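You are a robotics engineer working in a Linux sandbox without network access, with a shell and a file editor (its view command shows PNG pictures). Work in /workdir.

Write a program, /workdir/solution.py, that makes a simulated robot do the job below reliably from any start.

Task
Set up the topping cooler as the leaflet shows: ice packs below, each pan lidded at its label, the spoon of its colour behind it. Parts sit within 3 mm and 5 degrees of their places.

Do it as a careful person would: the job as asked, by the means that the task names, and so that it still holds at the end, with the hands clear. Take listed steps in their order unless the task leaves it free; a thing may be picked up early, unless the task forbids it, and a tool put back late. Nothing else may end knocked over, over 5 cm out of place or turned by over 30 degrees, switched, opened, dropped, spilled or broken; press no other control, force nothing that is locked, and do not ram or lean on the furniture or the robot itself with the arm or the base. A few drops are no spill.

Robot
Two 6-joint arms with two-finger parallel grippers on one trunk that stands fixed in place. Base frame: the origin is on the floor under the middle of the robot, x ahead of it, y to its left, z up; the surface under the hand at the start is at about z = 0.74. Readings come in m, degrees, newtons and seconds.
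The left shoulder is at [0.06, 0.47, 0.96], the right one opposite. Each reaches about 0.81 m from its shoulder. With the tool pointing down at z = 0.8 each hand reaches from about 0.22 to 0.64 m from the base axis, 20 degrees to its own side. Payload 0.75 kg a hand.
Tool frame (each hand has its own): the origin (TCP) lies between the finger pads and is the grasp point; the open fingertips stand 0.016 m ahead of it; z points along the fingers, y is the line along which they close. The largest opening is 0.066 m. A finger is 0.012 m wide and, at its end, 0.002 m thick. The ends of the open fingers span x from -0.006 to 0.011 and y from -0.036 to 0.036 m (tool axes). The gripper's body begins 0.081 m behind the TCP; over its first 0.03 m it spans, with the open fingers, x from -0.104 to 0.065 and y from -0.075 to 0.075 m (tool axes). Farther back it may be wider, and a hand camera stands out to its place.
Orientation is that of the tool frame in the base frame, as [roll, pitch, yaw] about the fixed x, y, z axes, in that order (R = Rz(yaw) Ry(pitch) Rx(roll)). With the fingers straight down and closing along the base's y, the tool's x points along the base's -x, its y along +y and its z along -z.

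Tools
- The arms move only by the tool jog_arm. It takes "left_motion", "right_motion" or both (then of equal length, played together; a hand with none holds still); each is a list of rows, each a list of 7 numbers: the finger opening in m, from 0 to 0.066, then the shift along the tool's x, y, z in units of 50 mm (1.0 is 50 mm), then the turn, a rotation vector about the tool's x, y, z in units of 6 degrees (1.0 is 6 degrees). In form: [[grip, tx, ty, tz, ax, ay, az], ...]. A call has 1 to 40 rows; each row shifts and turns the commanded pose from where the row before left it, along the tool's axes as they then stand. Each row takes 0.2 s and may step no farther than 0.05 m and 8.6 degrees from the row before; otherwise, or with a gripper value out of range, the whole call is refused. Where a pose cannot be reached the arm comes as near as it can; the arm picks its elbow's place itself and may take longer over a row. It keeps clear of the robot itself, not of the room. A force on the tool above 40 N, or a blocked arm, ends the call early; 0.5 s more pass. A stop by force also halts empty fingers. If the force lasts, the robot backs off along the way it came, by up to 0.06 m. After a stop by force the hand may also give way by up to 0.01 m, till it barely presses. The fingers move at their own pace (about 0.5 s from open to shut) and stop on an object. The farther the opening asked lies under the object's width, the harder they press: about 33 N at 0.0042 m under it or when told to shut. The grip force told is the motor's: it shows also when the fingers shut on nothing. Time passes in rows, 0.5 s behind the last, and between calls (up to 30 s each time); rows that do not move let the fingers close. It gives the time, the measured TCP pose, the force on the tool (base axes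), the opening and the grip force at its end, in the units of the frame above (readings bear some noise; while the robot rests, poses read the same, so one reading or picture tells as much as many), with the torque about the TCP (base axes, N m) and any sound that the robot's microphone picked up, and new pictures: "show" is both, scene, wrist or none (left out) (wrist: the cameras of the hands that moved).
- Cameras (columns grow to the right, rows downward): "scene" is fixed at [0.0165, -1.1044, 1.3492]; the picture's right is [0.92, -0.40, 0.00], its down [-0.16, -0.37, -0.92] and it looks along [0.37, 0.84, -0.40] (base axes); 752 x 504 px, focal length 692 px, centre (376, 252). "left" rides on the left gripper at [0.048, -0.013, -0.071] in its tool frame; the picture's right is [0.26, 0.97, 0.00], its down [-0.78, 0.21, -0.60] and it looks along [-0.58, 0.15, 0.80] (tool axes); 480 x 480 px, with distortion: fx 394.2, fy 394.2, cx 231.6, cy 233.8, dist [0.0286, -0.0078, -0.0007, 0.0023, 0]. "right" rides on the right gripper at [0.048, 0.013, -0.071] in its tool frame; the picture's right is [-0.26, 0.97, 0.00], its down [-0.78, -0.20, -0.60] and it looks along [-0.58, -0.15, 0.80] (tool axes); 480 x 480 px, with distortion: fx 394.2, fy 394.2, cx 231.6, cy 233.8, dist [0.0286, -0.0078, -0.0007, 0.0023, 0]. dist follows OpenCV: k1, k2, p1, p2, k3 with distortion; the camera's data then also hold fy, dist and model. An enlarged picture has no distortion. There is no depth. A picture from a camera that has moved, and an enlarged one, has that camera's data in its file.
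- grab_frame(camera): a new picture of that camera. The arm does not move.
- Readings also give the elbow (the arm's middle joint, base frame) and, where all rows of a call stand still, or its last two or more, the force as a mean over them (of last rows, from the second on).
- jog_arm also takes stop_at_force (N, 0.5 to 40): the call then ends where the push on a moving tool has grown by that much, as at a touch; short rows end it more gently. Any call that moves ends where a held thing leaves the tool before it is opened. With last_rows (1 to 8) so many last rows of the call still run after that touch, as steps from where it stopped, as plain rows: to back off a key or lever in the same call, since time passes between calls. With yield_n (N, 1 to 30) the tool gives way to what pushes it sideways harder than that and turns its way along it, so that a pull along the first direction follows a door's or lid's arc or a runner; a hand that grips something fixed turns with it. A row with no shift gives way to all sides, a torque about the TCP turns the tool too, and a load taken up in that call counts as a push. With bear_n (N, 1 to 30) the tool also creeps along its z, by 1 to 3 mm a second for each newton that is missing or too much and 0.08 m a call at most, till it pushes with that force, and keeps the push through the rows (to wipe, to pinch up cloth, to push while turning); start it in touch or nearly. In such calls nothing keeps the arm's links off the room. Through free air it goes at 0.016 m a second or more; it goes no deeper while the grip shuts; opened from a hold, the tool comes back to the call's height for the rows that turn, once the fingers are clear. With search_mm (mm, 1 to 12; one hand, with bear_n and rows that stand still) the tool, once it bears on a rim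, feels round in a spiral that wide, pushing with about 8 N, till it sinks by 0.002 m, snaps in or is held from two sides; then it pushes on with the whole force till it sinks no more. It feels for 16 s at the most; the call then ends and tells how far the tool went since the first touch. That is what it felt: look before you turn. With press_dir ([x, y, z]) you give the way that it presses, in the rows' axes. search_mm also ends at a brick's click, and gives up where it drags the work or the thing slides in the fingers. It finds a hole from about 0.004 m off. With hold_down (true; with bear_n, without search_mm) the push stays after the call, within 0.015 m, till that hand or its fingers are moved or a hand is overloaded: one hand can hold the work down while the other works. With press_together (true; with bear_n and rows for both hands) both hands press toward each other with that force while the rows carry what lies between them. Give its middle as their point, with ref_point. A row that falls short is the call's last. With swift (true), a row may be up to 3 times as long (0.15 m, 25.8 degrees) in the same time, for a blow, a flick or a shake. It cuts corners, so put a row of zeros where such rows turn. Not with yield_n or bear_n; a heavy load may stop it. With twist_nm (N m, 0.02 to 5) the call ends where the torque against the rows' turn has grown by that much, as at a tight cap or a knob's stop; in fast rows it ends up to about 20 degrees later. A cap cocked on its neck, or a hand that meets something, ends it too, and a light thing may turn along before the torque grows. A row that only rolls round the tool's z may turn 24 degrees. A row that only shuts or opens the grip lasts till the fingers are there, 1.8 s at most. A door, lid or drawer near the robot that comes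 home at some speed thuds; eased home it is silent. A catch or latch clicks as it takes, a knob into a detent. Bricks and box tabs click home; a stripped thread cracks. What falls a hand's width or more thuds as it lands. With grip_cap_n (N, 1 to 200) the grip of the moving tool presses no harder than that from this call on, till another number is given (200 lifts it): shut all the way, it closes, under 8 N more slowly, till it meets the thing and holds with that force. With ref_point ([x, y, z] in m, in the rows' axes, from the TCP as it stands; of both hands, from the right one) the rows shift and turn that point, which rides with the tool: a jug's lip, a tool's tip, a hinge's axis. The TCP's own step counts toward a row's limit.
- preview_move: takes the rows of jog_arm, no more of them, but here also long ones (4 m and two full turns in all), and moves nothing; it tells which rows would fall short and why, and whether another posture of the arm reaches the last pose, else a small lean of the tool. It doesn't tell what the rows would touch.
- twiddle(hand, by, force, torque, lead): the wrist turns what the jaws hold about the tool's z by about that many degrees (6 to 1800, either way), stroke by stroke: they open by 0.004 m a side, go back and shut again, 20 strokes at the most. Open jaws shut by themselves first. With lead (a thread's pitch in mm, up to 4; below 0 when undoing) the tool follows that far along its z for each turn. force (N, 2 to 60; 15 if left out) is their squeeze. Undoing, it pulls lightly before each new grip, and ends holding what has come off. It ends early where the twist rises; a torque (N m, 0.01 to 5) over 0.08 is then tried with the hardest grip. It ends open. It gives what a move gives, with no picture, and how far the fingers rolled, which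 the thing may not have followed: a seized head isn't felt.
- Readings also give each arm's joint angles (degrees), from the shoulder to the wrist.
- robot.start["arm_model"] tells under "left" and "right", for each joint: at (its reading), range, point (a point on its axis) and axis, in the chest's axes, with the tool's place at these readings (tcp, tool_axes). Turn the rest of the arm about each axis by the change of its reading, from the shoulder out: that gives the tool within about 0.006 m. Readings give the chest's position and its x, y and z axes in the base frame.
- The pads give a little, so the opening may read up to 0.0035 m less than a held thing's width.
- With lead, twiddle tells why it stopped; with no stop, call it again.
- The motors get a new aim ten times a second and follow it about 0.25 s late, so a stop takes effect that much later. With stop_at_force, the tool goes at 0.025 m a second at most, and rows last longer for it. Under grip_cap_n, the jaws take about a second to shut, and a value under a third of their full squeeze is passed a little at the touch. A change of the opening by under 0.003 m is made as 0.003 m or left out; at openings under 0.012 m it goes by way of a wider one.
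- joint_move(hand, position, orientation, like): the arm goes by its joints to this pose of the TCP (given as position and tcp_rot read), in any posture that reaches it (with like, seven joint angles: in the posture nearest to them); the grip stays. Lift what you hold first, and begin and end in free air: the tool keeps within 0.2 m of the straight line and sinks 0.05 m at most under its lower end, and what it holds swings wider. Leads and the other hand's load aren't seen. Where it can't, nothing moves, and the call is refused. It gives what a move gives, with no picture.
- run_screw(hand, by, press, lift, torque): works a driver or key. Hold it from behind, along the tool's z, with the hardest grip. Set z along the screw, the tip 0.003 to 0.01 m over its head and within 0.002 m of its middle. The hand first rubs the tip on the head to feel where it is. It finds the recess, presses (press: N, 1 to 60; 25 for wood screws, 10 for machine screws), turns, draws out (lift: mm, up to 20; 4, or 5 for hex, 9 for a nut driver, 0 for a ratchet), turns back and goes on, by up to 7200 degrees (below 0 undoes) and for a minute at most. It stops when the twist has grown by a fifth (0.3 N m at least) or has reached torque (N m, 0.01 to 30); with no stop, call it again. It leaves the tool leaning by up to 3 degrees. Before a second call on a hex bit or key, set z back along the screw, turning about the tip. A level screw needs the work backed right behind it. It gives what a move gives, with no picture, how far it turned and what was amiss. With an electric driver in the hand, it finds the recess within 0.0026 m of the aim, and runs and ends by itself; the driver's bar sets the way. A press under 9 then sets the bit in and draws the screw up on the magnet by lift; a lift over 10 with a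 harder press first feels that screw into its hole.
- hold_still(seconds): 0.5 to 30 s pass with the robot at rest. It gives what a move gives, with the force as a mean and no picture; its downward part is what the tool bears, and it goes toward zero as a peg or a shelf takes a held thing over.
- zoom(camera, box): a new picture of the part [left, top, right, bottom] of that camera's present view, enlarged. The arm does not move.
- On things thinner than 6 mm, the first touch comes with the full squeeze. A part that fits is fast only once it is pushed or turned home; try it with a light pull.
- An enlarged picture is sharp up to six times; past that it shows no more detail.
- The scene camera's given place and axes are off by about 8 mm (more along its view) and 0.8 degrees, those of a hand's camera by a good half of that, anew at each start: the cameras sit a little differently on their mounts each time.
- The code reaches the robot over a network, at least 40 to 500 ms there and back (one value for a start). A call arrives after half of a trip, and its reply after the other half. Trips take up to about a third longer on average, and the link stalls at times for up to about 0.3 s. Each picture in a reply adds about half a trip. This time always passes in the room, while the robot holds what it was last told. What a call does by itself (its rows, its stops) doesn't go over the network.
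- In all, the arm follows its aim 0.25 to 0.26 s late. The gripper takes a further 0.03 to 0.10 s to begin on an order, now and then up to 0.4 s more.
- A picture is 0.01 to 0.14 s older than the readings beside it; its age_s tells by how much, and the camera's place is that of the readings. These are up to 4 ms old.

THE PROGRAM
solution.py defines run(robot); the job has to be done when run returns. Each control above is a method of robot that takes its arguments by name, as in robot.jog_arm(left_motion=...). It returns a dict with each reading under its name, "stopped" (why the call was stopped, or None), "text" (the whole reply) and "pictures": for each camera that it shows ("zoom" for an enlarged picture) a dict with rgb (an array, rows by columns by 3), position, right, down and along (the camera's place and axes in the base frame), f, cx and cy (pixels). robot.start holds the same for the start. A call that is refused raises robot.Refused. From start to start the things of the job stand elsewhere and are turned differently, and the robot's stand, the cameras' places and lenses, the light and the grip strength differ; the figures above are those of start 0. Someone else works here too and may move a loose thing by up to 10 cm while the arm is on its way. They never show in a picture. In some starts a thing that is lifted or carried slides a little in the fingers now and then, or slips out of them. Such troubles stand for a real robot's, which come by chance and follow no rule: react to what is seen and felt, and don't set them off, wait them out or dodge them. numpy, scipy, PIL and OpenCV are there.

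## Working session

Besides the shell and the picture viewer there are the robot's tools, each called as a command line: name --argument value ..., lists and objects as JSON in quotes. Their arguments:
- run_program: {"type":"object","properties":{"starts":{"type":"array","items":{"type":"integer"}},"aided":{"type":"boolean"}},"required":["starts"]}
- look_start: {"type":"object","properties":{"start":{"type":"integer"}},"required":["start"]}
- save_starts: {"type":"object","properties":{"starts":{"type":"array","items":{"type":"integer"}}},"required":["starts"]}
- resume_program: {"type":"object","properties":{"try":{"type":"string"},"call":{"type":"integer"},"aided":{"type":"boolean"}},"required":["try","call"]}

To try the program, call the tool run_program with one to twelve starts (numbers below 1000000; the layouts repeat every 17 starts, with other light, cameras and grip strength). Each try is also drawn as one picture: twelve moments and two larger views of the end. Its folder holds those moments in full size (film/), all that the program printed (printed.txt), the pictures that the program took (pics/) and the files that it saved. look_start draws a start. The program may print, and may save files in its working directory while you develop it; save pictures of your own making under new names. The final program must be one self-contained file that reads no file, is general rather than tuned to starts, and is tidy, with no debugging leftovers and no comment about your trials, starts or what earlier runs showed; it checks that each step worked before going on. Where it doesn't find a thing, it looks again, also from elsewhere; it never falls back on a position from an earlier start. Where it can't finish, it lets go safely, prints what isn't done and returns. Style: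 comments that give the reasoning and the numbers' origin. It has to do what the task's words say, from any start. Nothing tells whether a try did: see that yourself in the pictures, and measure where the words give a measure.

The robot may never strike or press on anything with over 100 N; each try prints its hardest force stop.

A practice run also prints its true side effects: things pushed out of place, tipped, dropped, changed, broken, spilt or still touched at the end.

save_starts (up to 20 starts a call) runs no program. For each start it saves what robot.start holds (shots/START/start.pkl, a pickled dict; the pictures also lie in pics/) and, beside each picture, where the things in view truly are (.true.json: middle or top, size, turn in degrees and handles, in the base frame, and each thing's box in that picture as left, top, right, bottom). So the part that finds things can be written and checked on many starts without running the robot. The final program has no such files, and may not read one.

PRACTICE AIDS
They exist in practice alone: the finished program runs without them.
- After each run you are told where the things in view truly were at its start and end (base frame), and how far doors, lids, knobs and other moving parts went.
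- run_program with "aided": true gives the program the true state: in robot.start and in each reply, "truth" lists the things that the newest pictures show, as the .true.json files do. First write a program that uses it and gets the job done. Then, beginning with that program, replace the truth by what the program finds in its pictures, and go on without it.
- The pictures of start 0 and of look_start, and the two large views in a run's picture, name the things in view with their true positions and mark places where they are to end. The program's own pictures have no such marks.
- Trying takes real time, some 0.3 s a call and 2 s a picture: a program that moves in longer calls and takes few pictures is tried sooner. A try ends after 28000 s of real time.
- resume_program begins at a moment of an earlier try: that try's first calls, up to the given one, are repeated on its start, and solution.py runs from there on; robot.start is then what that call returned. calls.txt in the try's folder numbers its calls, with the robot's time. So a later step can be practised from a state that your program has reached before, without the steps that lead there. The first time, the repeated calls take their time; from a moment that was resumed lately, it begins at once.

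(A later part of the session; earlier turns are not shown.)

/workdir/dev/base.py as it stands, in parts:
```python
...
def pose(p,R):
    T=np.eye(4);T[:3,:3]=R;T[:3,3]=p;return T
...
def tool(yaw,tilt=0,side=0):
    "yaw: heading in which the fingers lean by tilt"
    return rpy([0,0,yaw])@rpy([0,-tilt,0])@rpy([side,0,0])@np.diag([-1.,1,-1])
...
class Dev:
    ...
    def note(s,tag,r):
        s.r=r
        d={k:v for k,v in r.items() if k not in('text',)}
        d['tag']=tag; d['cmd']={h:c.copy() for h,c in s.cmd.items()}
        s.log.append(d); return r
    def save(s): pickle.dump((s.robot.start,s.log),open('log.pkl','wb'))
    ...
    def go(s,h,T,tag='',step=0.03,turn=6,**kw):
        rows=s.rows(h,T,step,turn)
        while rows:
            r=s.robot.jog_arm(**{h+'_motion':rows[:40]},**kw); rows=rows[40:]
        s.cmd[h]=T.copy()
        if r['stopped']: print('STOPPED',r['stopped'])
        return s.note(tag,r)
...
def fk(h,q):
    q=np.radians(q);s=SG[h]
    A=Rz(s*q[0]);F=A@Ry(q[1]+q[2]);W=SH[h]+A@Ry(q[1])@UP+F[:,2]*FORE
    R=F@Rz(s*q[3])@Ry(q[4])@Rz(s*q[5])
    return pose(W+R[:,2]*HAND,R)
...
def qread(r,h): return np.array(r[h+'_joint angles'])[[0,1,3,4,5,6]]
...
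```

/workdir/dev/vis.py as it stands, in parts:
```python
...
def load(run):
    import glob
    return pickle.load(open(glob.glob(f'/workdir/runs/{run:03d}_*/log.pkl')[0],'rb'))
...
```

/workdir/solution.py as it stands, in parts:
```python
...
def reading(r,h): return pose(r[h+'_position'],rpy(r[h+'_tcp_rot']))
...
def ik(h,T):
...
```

View /workdir/dev/m1.png

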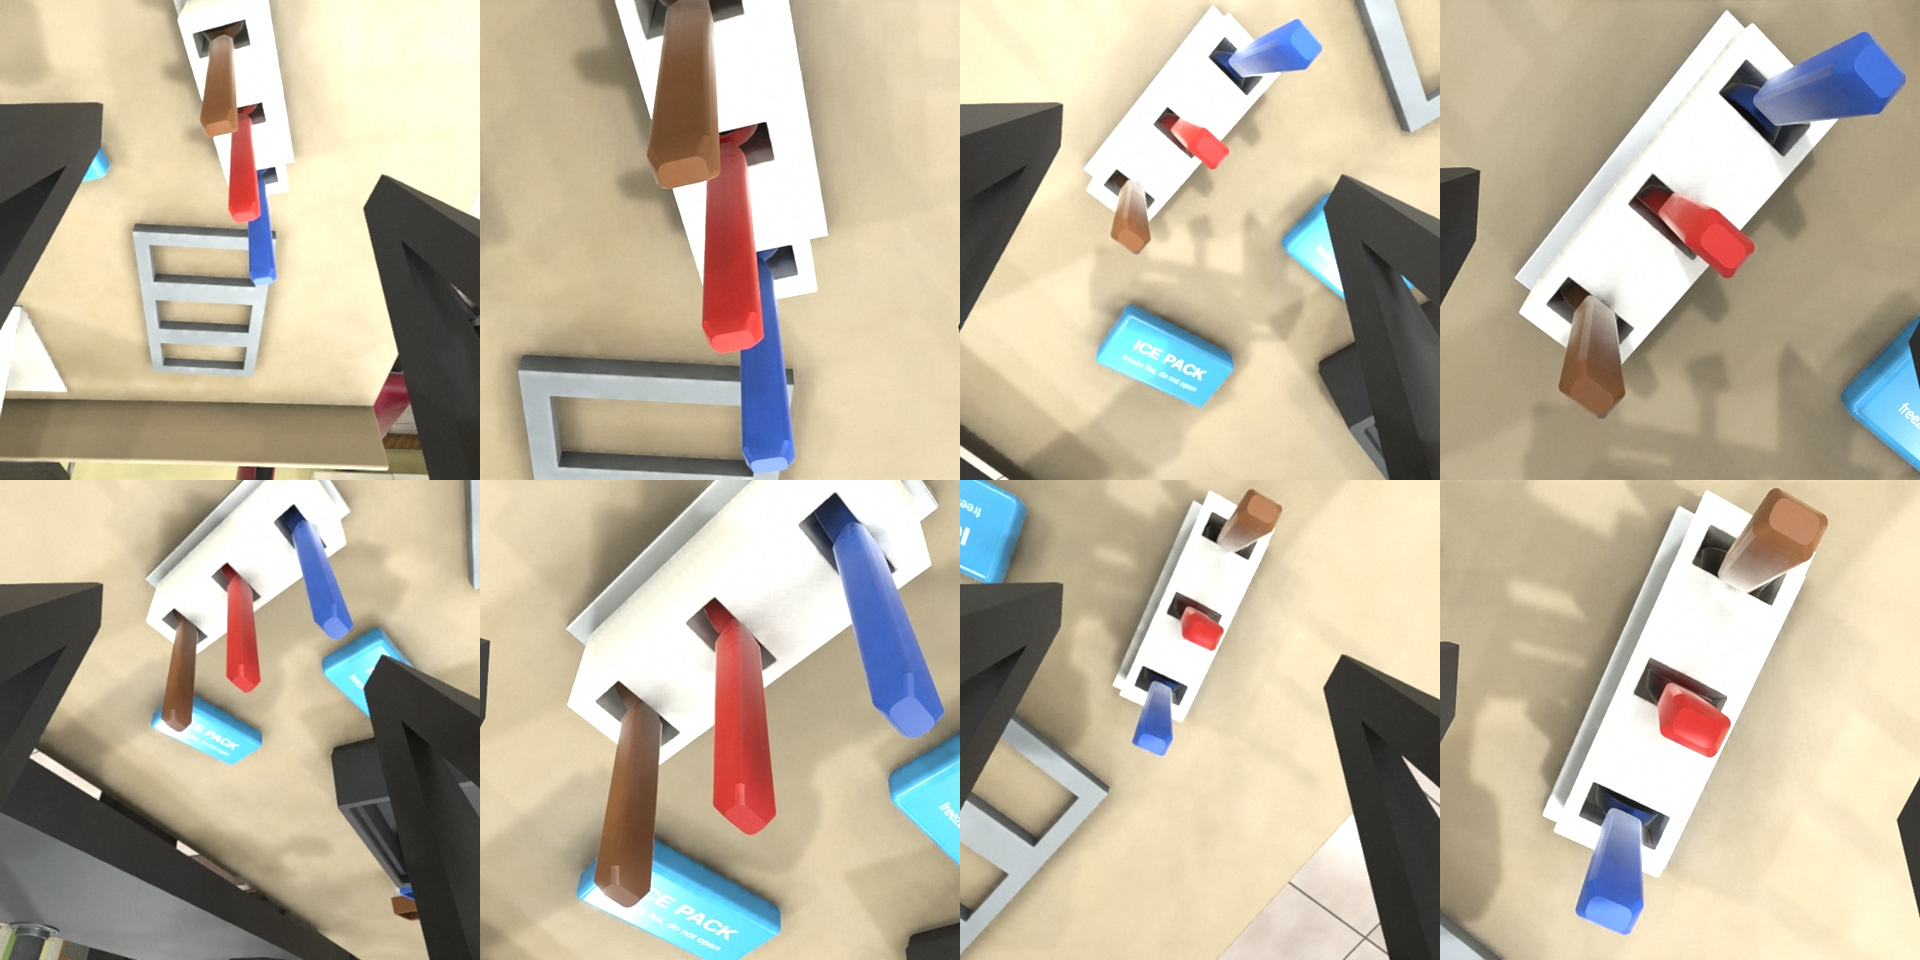

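View /workdir/dev/m2.png

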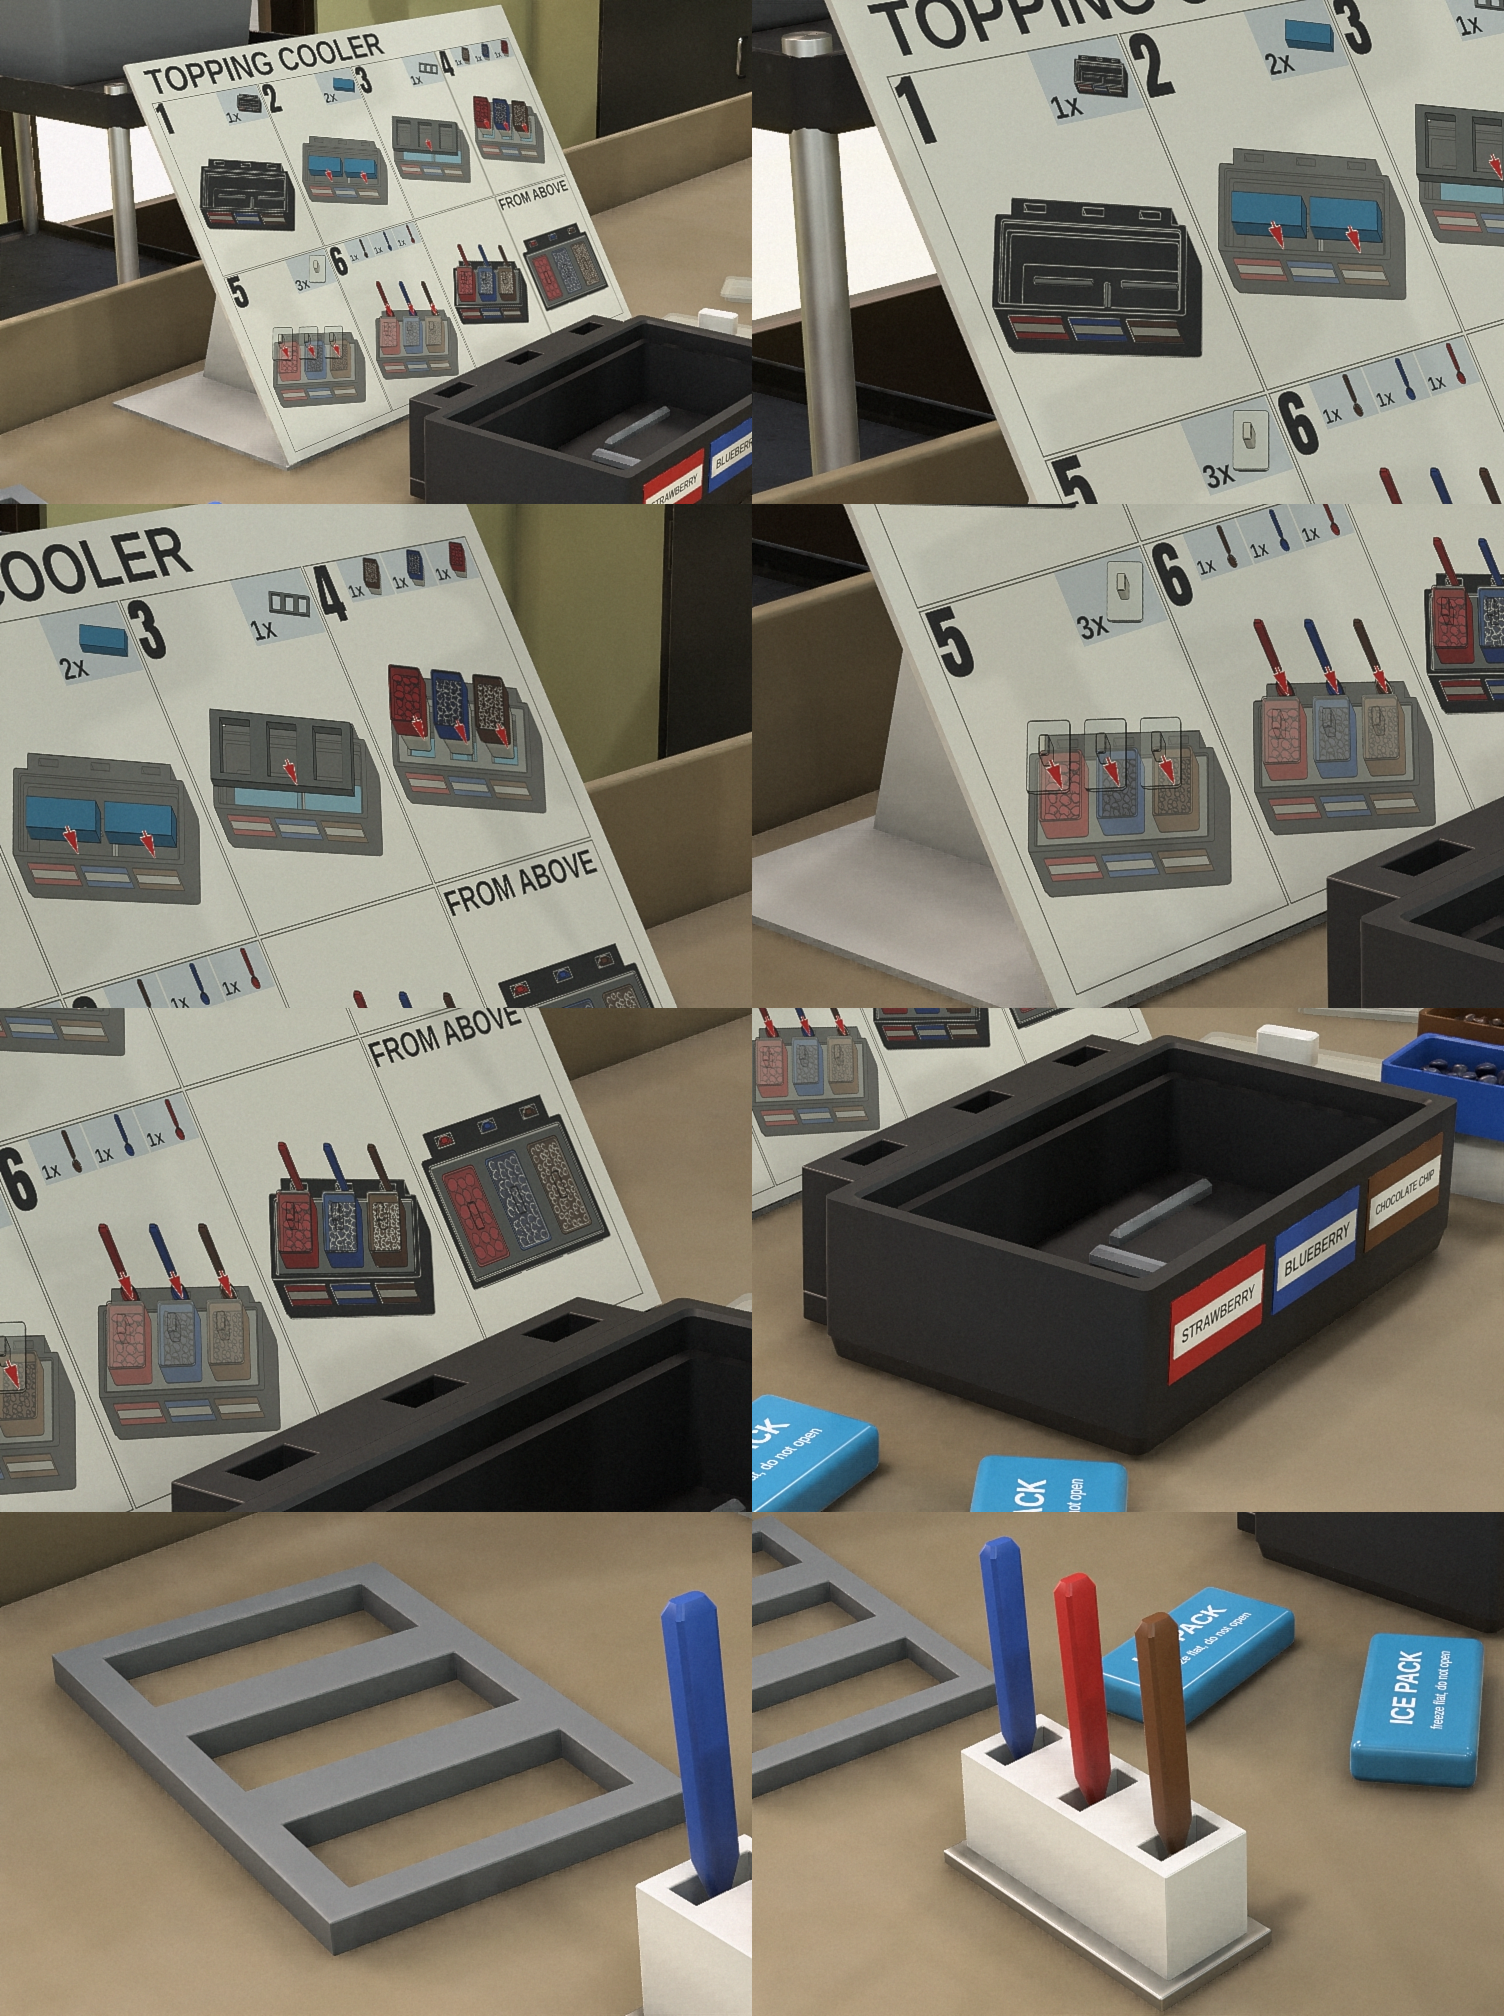

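```bash
cd /workdir; python - <<'E'
import sys; sys.path.insert(0,'dev')
from vis import *
st,log=load(6)
h='left'
for i,d in enumerate(log):
    if h+'_position' not in d: continue
    C=d['cmd'][h];qc=ik(h,C);qr=ik(h,reading(d,h))
    print(i,d['tag'][:9].ljust(9),f"{d['time_s']:6.1f}",np.round(qc[1:3],2),'e',np.round(qr-qc,2),'dp',np.round((reading(d,h)-C)[:3,3]*1e3,1),'F',d[h+'_contact_force'])
E
tail -32 runs/006_start13/solution.py | head -30
```

```text
0              2.1 [ -9.79 108.57] e [-0.14  1.24 -1.58  0.15  1.51 -0.26] dp [ 2.6 -1.1  1.6] F [3.1, -2.9, 1.6]
1              3.7 [ -9.79 108.57] e [-0.13  1.16 -1.46  0.14  1.47 -0.46] dp [ 2.2 -0.9  1.4] F [4.5, -3.7, 0.3]
2 fargo        6.6 [50.9 31.1] e [ 0.01  2.47 -4.1  -0.08  3.42  0.38] dp [-1.1  1.3 -3.2] F [-7.6, 5.9, -2.5]
7 farstill     9.6 [50.9 31.1] e [ 0.04  2.91 -5.36 -0.11  3.93  0.32] dp [-0.3  0.2 -1.1] F [-6.2, 6.1, -1.6]
8 farstill    10.6 [50.9 31.1] e [ 0.05  2.97 -5.5  -0.11  4.01  0.32] dp [-0.3  0.1 -1. ] F [-6.4, 5.8, -1.1]
9 farstill    11.7 [50.9 31.1] e [ 0.06  3.02 -5.6  -0.11  4.06  0.33] dp [-0.3 -0.  -1. ] F [-5.4, 6.1, -0.9]
10 farroll     12.7 [50.9 31.1] e [ 0.06  3.14 -5.67 -0.12  3.69 -0.46] dp [ 0.7 -1.  -1.9] F [3.8, -2.7, 0.7]
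11 farhold     14.0 [50.9 31.1] e [ 0.04  3.24 -5.75 -0.07  3.76 -0.38] dp [ 0.7 -0.9 -2.5] F [3.4, -2.8, 1.3]
12 farhold     16.4 [50.9 31.1] e [ 0.06  3.1  -5.4  -0.07  3.56 -0.36] dp [ 0.5 -0.9 -2.8] F [3.5, -2.2, 1.6]
13 farroll     17.4 [50.9 31.1] e [ 0.06  3.32 -4.65 -0.07  3.11  0.64] dp [ 0.1 -0.6 -8.9] F [7.1, -6.7, 0.8]
14 farhold     18.7 [50.9 31.1] e [ 0.11  3.27 -4.08 -0.12  2.73  0.57] dp [ -0.2  -0.7 -11.3] F [7.1, -8.0, 0.0]
15 farhold     21.1 [50.9 31.1] e [ 0.11  3.23 -4.03 -0.12  2.72  0.58] dp [ -0.3  -0.7 -11.2] F [6.5, -6.5, 1.2]
16 farroll     22.1 [50.9 31.1] e [ 0.09  3.29 -4.22 -0.11  3.3  -0.75] dp [ -1.3   0.5 -10.7] F [-4.3, 4.2, -2.7]
17 farhold     23.4 [50.9 31.1] e [ 0.08  3.1  -3.92 -0.06  3.05 -0.75] dp [ -1.2   0.4 -10.4] F [-3.4, 3.3, -2.1]
18 farhold     25.7 [50.9 31.1] e [ 0.1   3.1  -4.03 -0.1   3.08 -0.74] dp [-1.1  0.2 -9.8] F [-2.8, 2.4, -2.1]
19 farroll     26.8 [50.9 31.1] e [ 0.09  3.31 -4.73 -0.05  3.52  0.16] dp [-1.  -0.  -8.3] F [6.1, -5.9, 0.9]
20 farhold     28.1 [50.9 31.1] e [ 0.09  3.31 -4.73 -0.05  3.52  0.16] dp [-1.  -0.  -8.3] F [4.7, -4.7, 1.0]
21 farhold     30.4 [50.9 31.1] e [ 0.1   3.26 -4.63 -0.05  3.47  0.17] dp [-1.1 -0.  -8.3] F [3.8, -4.1, 1.1]
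22 farroll     31.5 [50.9 31.1] e [ 0.09  3.22 -4.57 -0.01  3.46 -0.83] dp [-1.2 -0.  -8.2] F [1.6, -2.2, 0.2]
23 farhold     32.8 [50.9 31.1] e [ 0.09  3.23 -4.62 -0.01  3.49 -0.83] dp [-1.2 -0.  -8.1] F [2.5, -1.0, -0.2]
24 farhold     35.1 [50.9 31.1] e [ 0.09  3.25 -4.7  -0.01  3.55 -0.73] dp [-1.2 -0.  -7.9] F [2.2, -1.5, -0.3]
25 farroll     36.1 [50.9 31.1] e [ 0.08  3.32 -4.74 -0.    3.39  0.07] dp [-0.7 -0.4 -8.4] F [5.8, -5.7, 0.7]
26 farhold     37.5 [50.9 31.1] e [ 0.08  3.22 -4.54 -0.01  3.29 -0.03] dp [-0.8 -0.3 -8.4] F [5.1, -4.5, 1.4]
27 farhold     39.8 [50.9 31.1] e [ 0.07  3.17 -4.45 -0.01  3.25 -0.04] dp [-0.8 -0.2 -8.4] F [4.5, -5.2, 0.4]
28 farj1       41.0 [52.9 31.1] e [ 0.09  2.49 -4.67  0.02  3.67  0.05] dp [-1.4  0.  -0.5] F [-8.0, 6.9, -1.3]
29 farj1       42.1 [52.4 31.1] e [ 0.07  3.59 -5.61  0.02  3.79 -0.06] dp [-0.2 -0.9 -6.7] F [6.3, -6.4, 1.2]
30 farj1       43.3 [51.9 31.1] e [ 0.08  3.66 -6.6   0.01  4.44 -0.04] dp [-0.  -1.1 -2.3] F [2.8, -2.6, 1.5]
31 farj1       44.4 [51.4 31.1] e [ 0.06  4.43 -5.72 -0.06  3.88 -0.08] dp [ -0.3  -0.3 -14.4] F [7.5, -8.4, 0.1]
32 farj1       45.4 [50.9 31.1] e [ 0.08  3.81 -4.55 -0.03  3.16 -0.04] dp [ -0.6  -0.4 -14.2] F [7.0, -7.4, 0.7]
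33 farj1       46.4 [50.4 31.1] e [ 0.07  3.5  -4.23  0.    2.98 -0.04] dp [ -0.5  -0.5 -12.8] F [8.9, -7.9, 1.7]
34 farj1       47.5 [49.9 31.1] e [ 0.08  3.79 -4.71 -0.18  3.74  0.03] dp [ -1.2   0.9 -13.2] F [-2.4, 1.7, -1.8]
35 farj1       48.5 [49.4 31.1] e [ 0.1   3.79 -4.3  -0.2   3.3   0.05] dp [ -0.8   0.4 -15.3] F [-1.8, 1.5, -2.6]
36 farj1       49.5 [48.9 31.1] e [ 0.07  4.24 -4.85 -0.15  3.77  0.04] dp [ -0.9   0.6 -17. ] F [-1.2, 1.3, -2.5]
37 farj1       50.6 [49.4 31.1] e [ 0.08  3.48 -3.98 -0.17  2.62 -0.05] dp [  0.4  -0.7 -13.9] F [9.7, -9.3, 1.7]
38 farj1       51.8 [49.9 31.1] e [ 0.11  3.   -4.06 -0.18  2.9  -0.03] dp [-0.3 -0.3 -8.7] F [0.2, -0.9, -0.7]
39 farj1       53.3 [50.4 31.1] e [ 0.08  2.4  -3.57 -0.14  2.61 -0.04] dp [-0.3 -0.2 -5.3] F [1.7, -2.2, 1.3]
40 farj1       54.5 [50.9 31.1] e [ 0.08  2.   -3.29  0.03  2.6  -0.02] dp [-1.2 -0.1 -2.7] F [3.8, -2.3, 2.0]
41 farj2       55.5 [50.9 33.1] e [ 0.07  2.37 -3.12 -0.04  2.37  0.02] dp [-0.6 -0.1 -7.2] F [3.9, -2.8, 0.0]
42 farj2       56.6 [50.9 32.6] e [ 0.07  2.18 -3.   -0.08  2.85  0.02] dp [-2.   1.3 -5.8] F [-7.0, 5.4, -2.0]
43 farj2       57.6 [50.9 32.1] e [ 0.07  2.14 -3.11 -0.21  2.47  0.02] dp [-0.5  0.5 -5. ] F [2.1, -3.1, 0.3]
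44 farj2       58.6 [50.9 31.6] e [ 0.09  2.21 -3.9  -0.19  3.24  0.04] dp [-1.2  0.8 -1.7] F [-8.2, 7.2, -1.9]
45 farj2       59.7 [50.9 31.1] e [ 0.07  2.89 -4.9  -0.18  3.84  0.02] dp [-0.9  0.8 -3.3] F [-5.6, 5.0, -1.5]
46 farj2       60.7 [50.9 30.6] e [ 0.08  3.76 -6.04 -0.15  3.94 -0.06] dp [ 0.5 -0.9 -6.2] F [3.4, -3.8, 0.6]
47 farj2       61.8 [50.9 30.1] e [ 0.06  4.23 -7.29 -0.    5.05 -0.05] dp [-0.4 -0.4 -4.5] F [-2.9, 3.6, -1.2]
48 farj2       62.8 [50.9 29.6] e [ 0.09  4.22 -5.52 -0.13  3.51 -0.04] dp [  0.3  -0.9 -13.7] F [8.7, -8.0, 1.3]
49 farj2       63.9 [50.9 29.1] e [ 0.06  4.46 -7.33 -0.12  4.6  -0.06] dp [ 0.8 -1.  -6.8] F [4.8, -4.6, 1.5]
50 farj2       65.0 [50.9 29.6] e [ 0.07  4.23 -5.83 -0.13  3.81 -0.05] dp [  0.2  -0.6 -12.2] F [2.0, -2.8, -0.2]
51 farj2       66.0 [50.9 30.1] e [ 0.07  4.03 -5.18 -0.11  3.4  -0.06] dp [  0.2  -0.6 -13.3] F [2.5, -2.1, -1.2]
52 farj2       67.2 [50.9 30.6] e [ 0.1   4.29 -5.81 -0.13  3.71 -0.04] dp [  0.3  -1.1 -12.7] F [8.9, -8.1, 2.1]
53 farj2       68.2 [50.9 31.1] e [ 0.09  3.5  -4.08 -0.11  2.82 -0.05] dp [ -0.4  -0.3 -13.5] F [8.3, -8.8, 1.0]
54 midgo       69.7 [30. 65.] e [ 0.13  1.85 -1.52 -0.09  1.45  0.02] dp [ 0.1 -1.2 -8.3] F [6.4, -6.3, 1.1]
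59 midstill    72.7 [30. 65.] e [ 0.06  1.72 -1.08 -0.05  1.24 -0.05] dp [-0.3 -0.2 -9.4] F [5.9, -5.7, -0.4]
60 midstill    73.7 [30. 65.] e [ 0.06  1.72 -1.08 -0.05  1.24 -0.05] dp [-0.3 -0.2 -9.4] F [4.8, -4.9, 0.7]
61 midstill    74.8 [30. 65.] e [ 0.06  1.69 -1.04 -0.05  1.23 -0.05] dp [-0.4 -0.1 -9.3] F [5.3, -6.8, 1.0]
62 midroll     75.8 [30. 65.] e [ 0.08  1.65 -1.   -0.09  1.27 -0.63] dp [-0.6  0.1 -9.2] F [3.5, -3.0, -0.7]
63 midhold     77.1 [30. 65.] e [ 0.07  1.63 -1.   -0.09  1.29 -0.64] dp [-0.6  0.2 -9. ] F [2.5, -2.7, -0.7]
64 midhold     79.4 [30. 65.] e [ 0.07  1.59 -0.99 -0.09  1.32 -0.54] dp [-0.7  0.3 -8.7] F [3.0, -2.9, -0.1]
65 midroll     80.5 [30. 65.] e [ 0.05  1.55 -0.97 -0.04  1.29  0.14] dp [-0.7  0.3 -8.5] F [2.0, -1.4, -0.8]
66 midhold     81.8 [30. 65.] e [ 0.05  1.55 -0.98 -0.04  1.31  0.14] dp [-0.7  0.3 -8.4] F [0.6, -1.9, -0.9]
67 midhold     84.1 [30. 65.] e [ 0.03  1.54 -1.06 -0.04  1.4   0.12] dp [-0.6  0.4 -7.9] F [1.1, -1.8, 0.0]
68 midroll     85.2 [30. 65.] e [ 0.03  1.55 -1.12 -0.01  1.45 -0.88] dp [-0.6  0.3 -7.7] F [2.0, -1.3, -0.9]
69 midhold     86.5 [30. 65.] e [ 0.04  1.46 -1.   -0.05  1.33 -0.87] dp [-0.6  0.4 -7.5] F [2.5, -1.9, -0.9]
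70 midhold     88.8 [30. 65.] e [ 0.05  1.42 -0.92 -0.05  1.29 -0.76] dp [-0.8  0.4 -7.6] F [2.2, -2.5, -0.3]
71 midroll     89.8 [30. 65.] e [ 0.03  1.39 -0.88  0.01  1.24  0.22] dp [-0.8  0.4 -7.5] F [-2.1, 1.2, -1.0]
72 midhold     91.2 [30. 65.] e [ 0.02  1.4  -0.96  0.01  1.31  0.01] dp [-0.7  0.4 -7.2] F [-2.2, 1.0, -2.1]
73 midhold     93.5 [30. 65.] e [ 0.02  1.45 -1.15  0.01  1.44  0.01] dp [-0.5  0.2 -6.7] F [-1.4, 0.8, -0.7]
74 midroll     94.6 [30. 65.] e [ 0.03  1.42 -1.13 -0.01  1.59 -0.79] dp [-0.9  0.6 -6.5] F [0.5, -0.3, 0.6]
75 midhold     96.0 [30. 65.] e [ 0.01  1.34 -1.04  0.04  1.66 -0.6 ] dp [-1.4  1.  -6.3] F [-1.3, 1.1, -1.4]
76 midhold     98.3 [30. 65.] e [ 0.02  1.31 -1.06  0.    1.63 -0.49] dp [-1.2  0.9 -5.9] F [-1.7, 1.3, -2.0]
77 midroll     99.3 [30. 65.] e [-0.    1.36 -1.16  0.05  1.64  0.08] dp [-0.9  0.7 -5.8] F [1.8, -3.3, 0.1]
78 midhold    100.7 [30. 65.] e [-0.04  1.36 -1.18  0.05  1.66  0.05] dp [-0.7  0.9 -5.7] F [1.8, -2.4, 0.7]
79 midhold    103.0 [30. 65.] e [-0.03  1.27 -1.04  0.01  1.52  0.06] dp [-0.7  1.  -5.6] F [1.4, -2.6, 1.3]
80 midj1      104.0 [32. 65.] e [-0.04  0.17 -1.09 -0.08  1.47 -0.06] dp [-0.1  1.   4.3] F [-0.7, 0.2, 0.6]
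81 midj1      105.1 [31.5 65. ] e [-0.06  0.62 -1.02 -0.09  1.67 -0.07] dp [-0.7  1.8  0. ] F [-4.1, 2.4, 0.3]
82 midj1      106.1 [31. 65.] e [-0.05  1.15 -1.09 -0.09  1.72 -0.07] dp [-0.7  1.8 -4.3] F [-1.8, 0.2, -0.2]
83 midj1      107.1 [30.5 65. ] e [-0.04  1.69 -1.14 -0.15  2.07 -0.06] dp [-1.4  2.6 -8.7] F [-1.6, 2.4, -1.3]
84 midj1      108.2 [30. 65.] e [-0.04  2.16 -1.41 -0.17  1.84 -0.05] dp [  0.    1.3 -11.5] F [2.7, -2.4, -0.7]
85 midj1      109.2 [29.5 65. ] e [-0.04  2.14 -1.6  -0.19  2.   -0.14] dp [  0.2   1.1 -10.4] F [3.4, -4.1, -0.6]
86 midj1      110.2 [29. 65.] e [-0.04  2.35 -1.54 -0.18  2.02 -0.14] dp [  0.1   1.3 -12.4] F [0.2, 0.7, -2.0]
87 midj1      111.3 [28.5 65. ] e [-0.03  2.2  -1.64 -0.18  1.78 -0.12] dp [  1.    0.3 -10.7] F [3.3, -3.4, -0.4]
88 midj1      112.4 [28. 65.] e [-0.05  2.49 -1.67 -0.19  2.25 -0.14] dp [  0.1   1.4 -12.9] F [1.4, -1.3, -2.3]
89 midj1      113.5 [28.5 65. ] e [-0.04  1.87 -1.77 -0.02  1.85 -0.14] dp [ 0.8 -0.2 -7.1] F [3.9, -3.1, 0.4]
90 midj1      114.5 [29. 65.] e [-0.02  1.42 -1.83 -0.03  2.08 -0.12] dp [ 0.2  0.2 -2.8] F [1.3, -1.2, 0.4]
91 midj1      115.5 [29.5 65. ] e [-0.05  0.84 -1.68 -0.02  1.79 -0.15] dp [0.6 0.1 1.4] F [-0.5, 1.2, 0.4]
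92 midj1      116.6 [30. 65.] e [-0.04  0.5  -1.62 -0.03  1.79 -0.14] dp [0.4 0.3 4.1] F [-1.6, 1.4, 1.2]
93 midj2      117.8 [30. 67.] e [ 0.    0.76 -2.17 -0.31  1.94 -0.1 ] dp [ 2.1 -0.6  4.7] F [1.8, -1.0, 1.3]
94 midj2      118.9 [30.  66.5] e [-0.03  0.99 -1.56 -0.2   2.11 -0.14] dp [-0.1  1.4 -0.3] F [-2.5, 2.8, 0.4]
95 midj2      119.9 [30. 66.] e [-0.01  1.01 -1.39 -0.22  1.87 -0.12] dp [-0.1  1.3 -1.5] F [-2.3, 2.5, 0.4]
96 midj2      120.9 [30.  65.5] e [ 0.02  0.97 -1.23 -0.24  1.94 -0.08] dp [-0.9  1.8 -2. ] F [-4.1, 5.5, -1.8]
97 midj2      122.0 [30. 65.] e [ 0.    0.96 -1.34 -0.22  2.12 -0.09] dp [-1.   2.  -1.3] F [-5.1, 4.5, -1.1]
98 midj2      123.0 [30.  64.5] e [-0.02  1.07 -1.31 -0.16  2.12 -0.11] dp [-1.1  2.  -2.5] F [-4.7, 4.7, -2.1]
99 midj2      124.1 [30. 64.] e [ 0.02  1.05 -1.1  -0.08  1.86 -0.08] dp [-1.4  1.6 -3.4] F [-2.4, 2.7, -1.5]
100 midj2      125.2 [30.  63.5] e [-0.    1.01 -1.22 -0.23  1.92 -0.09] dp [-0.8  1.9 -2.6] F [-3.6, 4.3, -1.2]
101 midj2      126.2 [30. 63.] e [ 0.03  1.03 -0.97 -0.21  1.71 -0.06] dp [-1.2  1.8 -4.1] F [-4.8, 3.7, -1.2]
102 midj2      127.3 [30.  63.5] e [-0.01  1.02 -1.61 -0.12  1.82 -0.1 ] dp [ 0.3  0.4 -0.6] F [-2.3, 1.0, 0.0]
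103 midj2      128.3 [30. 64.] e [ 0.    1.06 -2.11  0.01  1.82 -0.1 ] dp [ 1.3 -1.3  1.7] F [2.3, -2.1, 1.9]
104 midj2      129.4 [30.  64.5] e [-0.    1.03 -2.15 -0.19  1.92 -0.09] dp [ 1.7 -0.7  2.2] F [-1.1, 0.5, 1.2]
105 midj2      130.4 [30. 65.] e [-0.01  1.08 -2.24 -0.14  2.09 -0.11] dp [ 1.5 -0.6  2.2] F [-1.5, 2.0, 0.4]
    U,_,V=np.linalg.svd(R); return pose([0.0483,-0.013*s,-0.0706],U@V)
def look_pose(h,target,yaw,tilt,dist,pix=(231.6,200)):
    R=tool(yaw,tilt);X=camtool(h);ray=R@X[:3,:3]@np.array([(pix[0]-231.6)/394.2,(pix[1]-233.8)/394.2,1]);ray/=np.linalg.norm(ray)
    return pose(np.array(target)-ray*dist-R@X[:3,3],R)
def pathok(h,A,B):
    w=logR(A[:3,:3].T@B[:3,:3]);q0=None
    for t in np.linspace(0,1,15):
        q=ik(h,pose(A[:3,3]*(1-t)+B[:3,3]*t,A[:3,:3]@rv(w*t)))
        if not okq(q) or q[4]<12: return False
    return True
def truth(r,name): return [t for t in r['truth'] if t['name']==name]
def run(robot):
    D=Dev(robot)
    for h in ('left','right'):
        D.cmd[h][:3,:3]=tool(0)
    home={'left':pose([0.33,0.33,1.02],tool(0)),'right':pose([0.33,-0.33,1.02],tool(0))}
    for h in home: D.go(h,home[h])
    h='left'
    for name,q0 in (('far',np.array([43.8,50.9,31.1,0,98,23.8])),('mid',np.array([43.8,30,65,0,85,23.8]))):
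        D.go(h,fk(h,q0),tag=name+'go')
        for i in range(4): D.pic('left',name+'pic')
        for i in range(3): D.go(h,D.cmd[h],tag=name+'still')
        for i in range(6):
            q=q0.copy();q[5]+=(i%2==0)*2
            D.go(h,fk(h,q),tag=name+'roll')
            D.note(name+'hold',robot.hold_still(seconds=0.5))
            D.note(name+'hold',robot.hold_still(seconds=1.5))
        for j in (1,2):
            for o in [2,1.5,1,0.5,0,-0.5,-1,-1.5,-2,-1.5,-1,-0.5,0]:
                q=q0.copy();q[j]+=o
```

```bash
cd /workdir; cat > dev/e6.py <<'E'
def run(robot):
    D=Dev(robot); rng=np.random.default_rng(1); h='left'
    T=pose([0.36,0.36,1.0],tool(-20,10))
    r=robot.joint_move(hand=h,position=[float(x) for x in T[:3,3]],orientation=[float(x) for x in Rot.from_matrix(T[:3,:3]).as_euler('xyz',degrees=True)])
    D.cmd[h]=T.copy();D.note('jm',r);print(r['text'][:300])
    for name,T in (('mid',pose([0.45,0.2,0.92],tool(0,20))),('far',pose([0.53,0.07,0.92],tool(0,40))),('vfar',pose([0.53,0.0,0.92],tool(0,45)))):
        q0=ik(h,T);print(name,q0)
        D.go(h,T,tag=name+'go')
        for i in range(26):
            D.go(h,fk(h,q0+rng.uniform(-1,1,6)*[0.8,1.8,2,0.6,0.8,1]),tag=name+'rand')
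        D.go(h,pose(T[:3,3]+[0,0,0.03],T[:3,:3]),tag=name+'up')
        for i in range(12):
            D.go(h,pose(T[:3,3]+[0,0,0.03-0.004*(i+1)],T[:3,:3]),tag=name+'down')
    D.save()
E
cat dev/base.py dev/e6.py > solution.py
```

```text
(no output)
```

run_program --starts '[0]' --aided true

```text
start 0: the program ran to its end; ended at 123 s after 121 calls; force stops 0; side effects: none; picture: runs/009_start0/film.png
truly, at the start (base frame, m): ice pack middle [0.413, 0.289, 0.75], turned -115.0 degrees; ice pack middle [0.524, 0.303, 0.75], turned -101.0 degrees; pan frame middle [0.727, 0.374, 0.746], turned -99.0 degrees; strawberry pan middle [0.412, -0.36, 0.77], turned -116.0 degrees; topping lid middle [0.616, -0.142, 0.753], turned -77.0 degrees; red topping spoon middle [0.543, 0.416, 0.81], turned -86.0 degrees; blueberry pan middle [0.478, -0.114, 0.77], turned -81.0 degrees; topping lid middle [0.631, -0.239, 0.753], turned -89.0 degrees; blue topping spoon middle [0.588, 0.419, 0.81], turned -86.0 degrees; chocolate chip pan middle [0.408, -0.22, 0.77], turned -97.0 degrees; topping lid middle [0.576, -0.335, 0.753], turned -87.0 degrees; brown topping spoon middle [0.498, 0.413, 0.81], turned -86.0 degrees; spoon drying stand middle [0.539, 0.416, 0.765], turned -86.0 degrees; topping cooler middle [0.544, 0.07, 0.776], turned -90.0 degrees
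truly, at the end (base frame, m): ice pack middle [0.413, 0.289, 0.75], turned -115.0 degrees; ice pack middle [0.524, 0.303, 0.75], turned -101.0 degrees; pan frame middle [0.727, 0.374, 0.746], turned -99.0 degrees; strawberry pan middle [0.412, -0.36, 0.77], turned -116.0 degrees; topping lid middle [0.616, -0.142, 0.753], turned -77.0 degrees; red topping spoon middle [0.543, 0.416, 0.81], turned -86.0 degrees; blueberry pan middle [0.478, -0.114, 0.77], turned -81.0 degrees; topping lid middle [0.631, -0.239, 0.753], turned -89.0 degrees; blue topping spoon middle [0.588, 0.419, 0.81], turned -86.0 degrees; chocolate chip pan middle [0.408, -0.22, 0.77], turned -97.0 degrees; topping lid middle [0.576, -0.335, 0.753], turned -87.0 degrees; brown topping spoon middle [0.498, 0.413, 0.81], turned -86.0 degrees; topping cooler middle [0.544, 0.07, 0.776], turned -90.0 degrees; topping cooler leaflet middle [0.821, -0.028, 0.873], turned -89.0 degrees; spoon drying stand middle [0.539, 0.416, 0.765], turned -86.0 degrees
time_s: 2.0
left_position: [0.3598, 0.3616, 0.9931]
left_tcp_rot: [179.9, 8.4, 160.2]
left_contact_force: [3.8, -1.4, 1.1]
left_torque: [0.0, 0.09, -0.05]
left_gripper_width: 0.066
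left_finger_force: 0.1
left_joint angles: [19.9, -11.4, 0.0, 115.8, -0.1, 67.2, 0.1]
left_elbow: [0.0589, 0.4702, 1.266
mid [ 40.0156  17.1673  96.6441 -16.2613  51.7549  48.5062]
far [ 49.5157  39.5248  66.0002 -37.9717  52.6174  67.26  ]
vfar [ 55.0425  52.8953  43.2408 -41.2963  61.4182  68.1202]
```

```bash
cd /workdir; python - <<'E'
import sys; sys.path.insert(0,'dev')
from vis import *
import matplotlib; matplotlib.use('Agg'); import matplotlib.pyplot as plt
st,log=load(9)
h='left'
fig,ax=plt.subplots(3,6,figsize=(20,10))
prev=None
for i,d in enumerate(log):
    C=d['cmd'][h];qc=ik(h,C);qr=ik(h,reading(d,h))
    if 'rand' in d['tag']:
        k=['mid','far','vfar'].index(d['tag'][:-4])
        for j in range(6): ax[k,j].plot(qc[j]-prev[j],qc[j]-qr[j],'b.');ax[k,j].grid(True)
    else: print(i,d['tag'][:9].ljust(9),np.round(qc-qr,2),'dp',np.round((reading(d,h)-C)[:3,3]*1e3,1),'F',d[h+'_contact_force'],np.round(qread(d,h)-qr,1))
    prev=qr
plt.savefig('dev/m1.png',dpi=80)
E
```

```text
Traceback (most recent call last):
  File "<stdin>", line 3, in <module>
ModuleNotFoundError: No module named 'matplotlib'
```

```bash
cd /workdir; cat > dev/plot.py <<'E'
import numpy as np,cv2
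def panel(x,y,title='',w=300,h=260,xl=None,yl=None):
    im=np.full((h,w,3),255,np.uint8);x=np.asarray(x,float);y=np.asarray(y,float)
    xl=xl or (x.min()-1e-6,x.max()+1e-6);yl=yl or (y.min()-1e-6,y.max()+1e-6)
    X=lambda v:int(25+(v-xl[0])/(xl[1]-xl[0])*(w-35));Y=lambda v:int(h-20-(v-yl[0])/(yl[1]-yl[0])*(h-40))
    for lim,isx in((xl,1),(yl,0)):
        st=10**np.floor(np.log10((lim[1]-lim[0])/2));st*=(1 if (lim[1]-lim[0])/st>5 else .5)*(2 if (lim[1]-lim[0])/st>10 else 1)
        for v in np.arange(np.ceil(lim[0]/st)*st,lim[1],st):
            c=(120,)*3 if abs(v)<1e-9 else (220,)*3
            if isx: cv2.line(im,(X(v),20),(X(v),h-20),c);cv2.putText(im,f'{round(v,6):g}',(X(v)-8,h-6),0,.33,(0,0,0))
            else: cv2.line(im,(25,Y(v)),(w-10,Y(v)),c);cv2.putText(im,f'{round(v,6):g}',(0,Y(v)+3),0,.33,(0,0,0))
    for a,b in zip(x,y): cv2.circle(im,(X(a),Y(b)),2,(0,0,255),-1)
    cv2.putText(im,title,(30,13),0,.45,(0,0,0));return im
E
python - <<'E'
import sys; sys.path.insert(0,'dev')
from vis import *
from plot import *
st,log=load(9)
h='left'
prev=None;P={}
for i,d in enumerate(log):
    C=d['cmd'][h];qc=ik(h,C);qr=ik(h,reading(d,h))
    if 'rand' in d['tag']: P.setdefault(d['tag'],[]).append([qc-prev,qc-qr])
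    else: print(i,d['tag'][:9].ljust(9),np.round(qc-qr,2),'dp',np.round((reading(d,h)-C)[:3,3]*1e3,1),'F',d[h+'_contact_force'])
    prev=qr
save([panel(np.array(v)[:,0,j],np.array(v)[:,1,j],f'{k} j{j}') for k,v in P.items() for j in range(6)],'dev/m1.png',6)
E
```

```text
0 jm        [ 0.2  -1.18 -0.02  0.1  -0.4  -0.04] dp [-0.2  1.6 -6.9] F [3.8, -1.4, 1.1]
1 midgo     [ 0.34 -0.4  -0.92 -0.61 -0.34  0.9 ] dp [-4.4  5.5 -9.1] F [-3.9, 3.2, -0.4]
28 midup     [-0.28 -1.64 -1.2   0.12  0.3  -0.26] dp [ -5.5   1.9 -20. ] F [-0.4, -1.3, -1.9]
29 middown   [-0.23 -1.37 -0.66 -0.02 -0.04  0.02] dp [ -4.2   1.  -15.1] F [1.6, -2.1, -0.8]
30 middown   [-0.25 -1.09 -0.45 -0.   -0.16  0.1 ] dp [ -3.7   0.5 -11.7] F [3.1, -2.6, 0.6]
31 middown   [-0.24 -0.85 -0.24 -0.1  -0.28  0.36] dp [-3.2  0.  -8.7] F [1.8, -2.1, 0.8]
32 middown   [-0.2  -0.57 -0.3  -0.06 -0.15  0.41] dp [-2.8  0.1 -6.5] F [0.8, -1.2, 1.6]
33 middown   [-0.16 -0.3  -0.33 -0.17 -0.17  0.48] dp [-2.9  0.3 -4.6] F [1.0, -0.8, 2.0]
34 middown   [-0.15 -0.24 -0.26 -0.17 -0.32  0.42] dp [-2.9  0.5 -3.8] F [0.5, -0.3, 2.6]
35 middown   [-0.16 -0.32 -0.11 -0.18 -0.39  0.43] dp [-2.6  0.1 -3.7] F [0.0, -0.7, 1.7]
36 middown   [-0.21 -0.4  -0.14 -0.06 -0.23  0.29] dp [-2.4 -0.2 -4.3] F [0.8, -0.6, 0.9]
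37 middown   [-0.16 -0.47 -0.15 -0.15 -0.2   0.38] dp [-2.4  0.  -5. ] F [0.4, -0.2, 1.5]
38 middown   [-0.19 -0.48 -0.12 -0.15 -0.23  0.36] dp [-2.5 -0.2 -4.9] F [0.8, -0.8, 1.3]
39 middown   [-0.15 -0.38 -0.26 -0.12 -0.21  0.27] dp [-2.8  0.5 -4.8] F [0.5, -1.2, 1.7]
40 middown   [-0.19 -0.32 -0.33 -0.04 -0.11  0.27] dp [-2.9  0.4 -4.6] F [0.6, -0.8, 2.3]
41 fargo     [ 0.27 -0.19 -1.73 -0.41  0.41  0.16] dp [ -3.3   6.1 -13.5] F [-5.2, 6.7, 0.1]
68 farup     [-0.42 -2.08 -1.47  0.17  0.21 -0.86] dp [ -6.6   1.2 -31.1] F [-0.6, -1.0, -2.5]
69 fardown   [-0.39 -1.89 -0.88 -0.17 -0.38 -0.34] dp [ -6.3   1.1 -26.3] F [-0.2, -0.5, -1.7]
70 fardown   [-0.35 -1.57 -0.64 -0.32 -0.25  0.11] dp [ -5.5   0.1 -21.6] F [1.2, -1.1, -0.2]
71 fardown   [-0.37 -1.43 -0.12 -0.27 -0.44  0.14] dp [ -4.4  -1.  -16.8] F [2.1, -2.2, 0.6]
72 fardown   [-0.32 -1.19 -0.26 -0.29 -0.32  0.16] dp [ -4.3  -0.6 -15.1] F [2.6, -3.9, 1.3]
73 fardown   [-0.33 -0.94 -0.23 -0.21 -0.44  0.16] dp [ -4.2  -0.4 -12.2] F [1.3, -3.6, 1.0]
74 fardown   [-0.33 -0.76 -0.17 -0.21 -0.36  0.04] dp [-3.9 -0.9 -9.8] F [1.5, -1.2, 1.7]
75 fardown   [-0.31 -0.72 -0.02 -0.26 -0.32  0.1 ] dp [-3.4 -1.3 -8.5] F [0.2, -0.2, 3.0]
76 fardown   [-0.28 -0.55 -0.19 -0.42 -0.29  0.3 ] dp [-3.9 -0.9 -8. ] F [0.6, -0.3, 2.1]
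77 fardown   [-0.29 -0.66 -0.22 -0.24 -0.14  0.12] dp [-3.6 -1.  -8.9] F [0.3, -0.1, 2.6]
78 fardown   [-0.28 -0.6  -0.3  -0.23 -0.11  0.11] dp [-3.7 -0.7 -8.8] F [0.9, -1.7, 1.9]
79 fardown   [-0.28 -0.71 -0.13 -0.22 -0.26  0.13] dp [-3.5 -0.7 -8.9] F [0.4, 0.0, 2.5]
80 fardown   [-0.27 -0.79 -0.01 -0.22 -0.34  0.09] dp [-3.2 -0.6 -9.1] F [1.2, -0.7, 1.6]
81 vfargo    [ 0.13 -0.29 -1.52 -0.25  0.14 -0.03] dp [ -2.2   4.4 -13.7] F [-2.3, 4.3, 1.4]
108 vfarup    [ 0.13 -2.49 -1.15 -0.06 -0.07 -0.63] dp [ -1.7   4.8 -36.1] F [-0.1, -0.9, -2.7]
109 vfardown  [ 0.09 -2.5  -0.2  -0.25 -0.52 -0.12] dp [ -1.4   3.6 -30.8] F [6.0, -9.1, -0.7]
110 vfardown  [ 0.1  -2.4  -0.06 -0.3  -0.5   0.12] dp [ -1.2   3.3 -28.9] F [6.2, -9.3, 0.3]
111 vfardown  [ 0.09 -2.24  0.29 -0.44 -0.71  0.32] dp [ -1.2   2.9 -25.2] F [4.9, -7.4, 0.1]
112 vfardown  [ 0.08 -2.19 -0.07 -0.34 -0.51  0.17] dp [ -1.5   3.3 -26.5] F [5.3, -8.7, -0.3]
113 vfardown  [ 0.09 -2.09  0.04 -0.37 -0.5   0.24] dp [ -1.3   3.1 -24.7] F [3.1, -4.8, 0.0]
114 vfardown  [ 0.09 -1.89  0.27 -0.42 -0.54  0.43] dp [ -1.    2.5 -21.1] F [2.7, -3.5, 0.5]
115 vfardown  [ 0.09 -1.7   0.08 -0.35 -0.44  0.25] dp [ -1.1   2.7 -19.9] F [4.0, -4.1, -0.2]
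116 vfardown  [ 0.11 -1.58  0.32 -0.51 -0.67  0.48] dp [ -1.    2.8 -17.5] F [2.8, -4.7, 0.9]
117 vfardown  [ 0.07 -1.55  0.48 -0.41 -0.67  0.29] dp [ -0.8   2.3 -15.9] F [2.6, -3.4, 0.8]
118 vfardown  [ 0.1  -1.31  0.3  -0.51 -0.53  0.47] dp [ -0.9   2.3 -14.5] F [2.4, -2.9, 2.0]
119 vfardown  [ 0.11 -1.12  0.3  -0.52 -0.58  0.44] dp [ -0.8   2.4 -12.3] F [1.1, -0.8, 1.9]
120 vfardown  [ 0.1  -0.99  0.4  -0.55 -0.6   0.52] dp [ -0.7   2.  -10.3] F [1.0, -1.8, 2.4]
```

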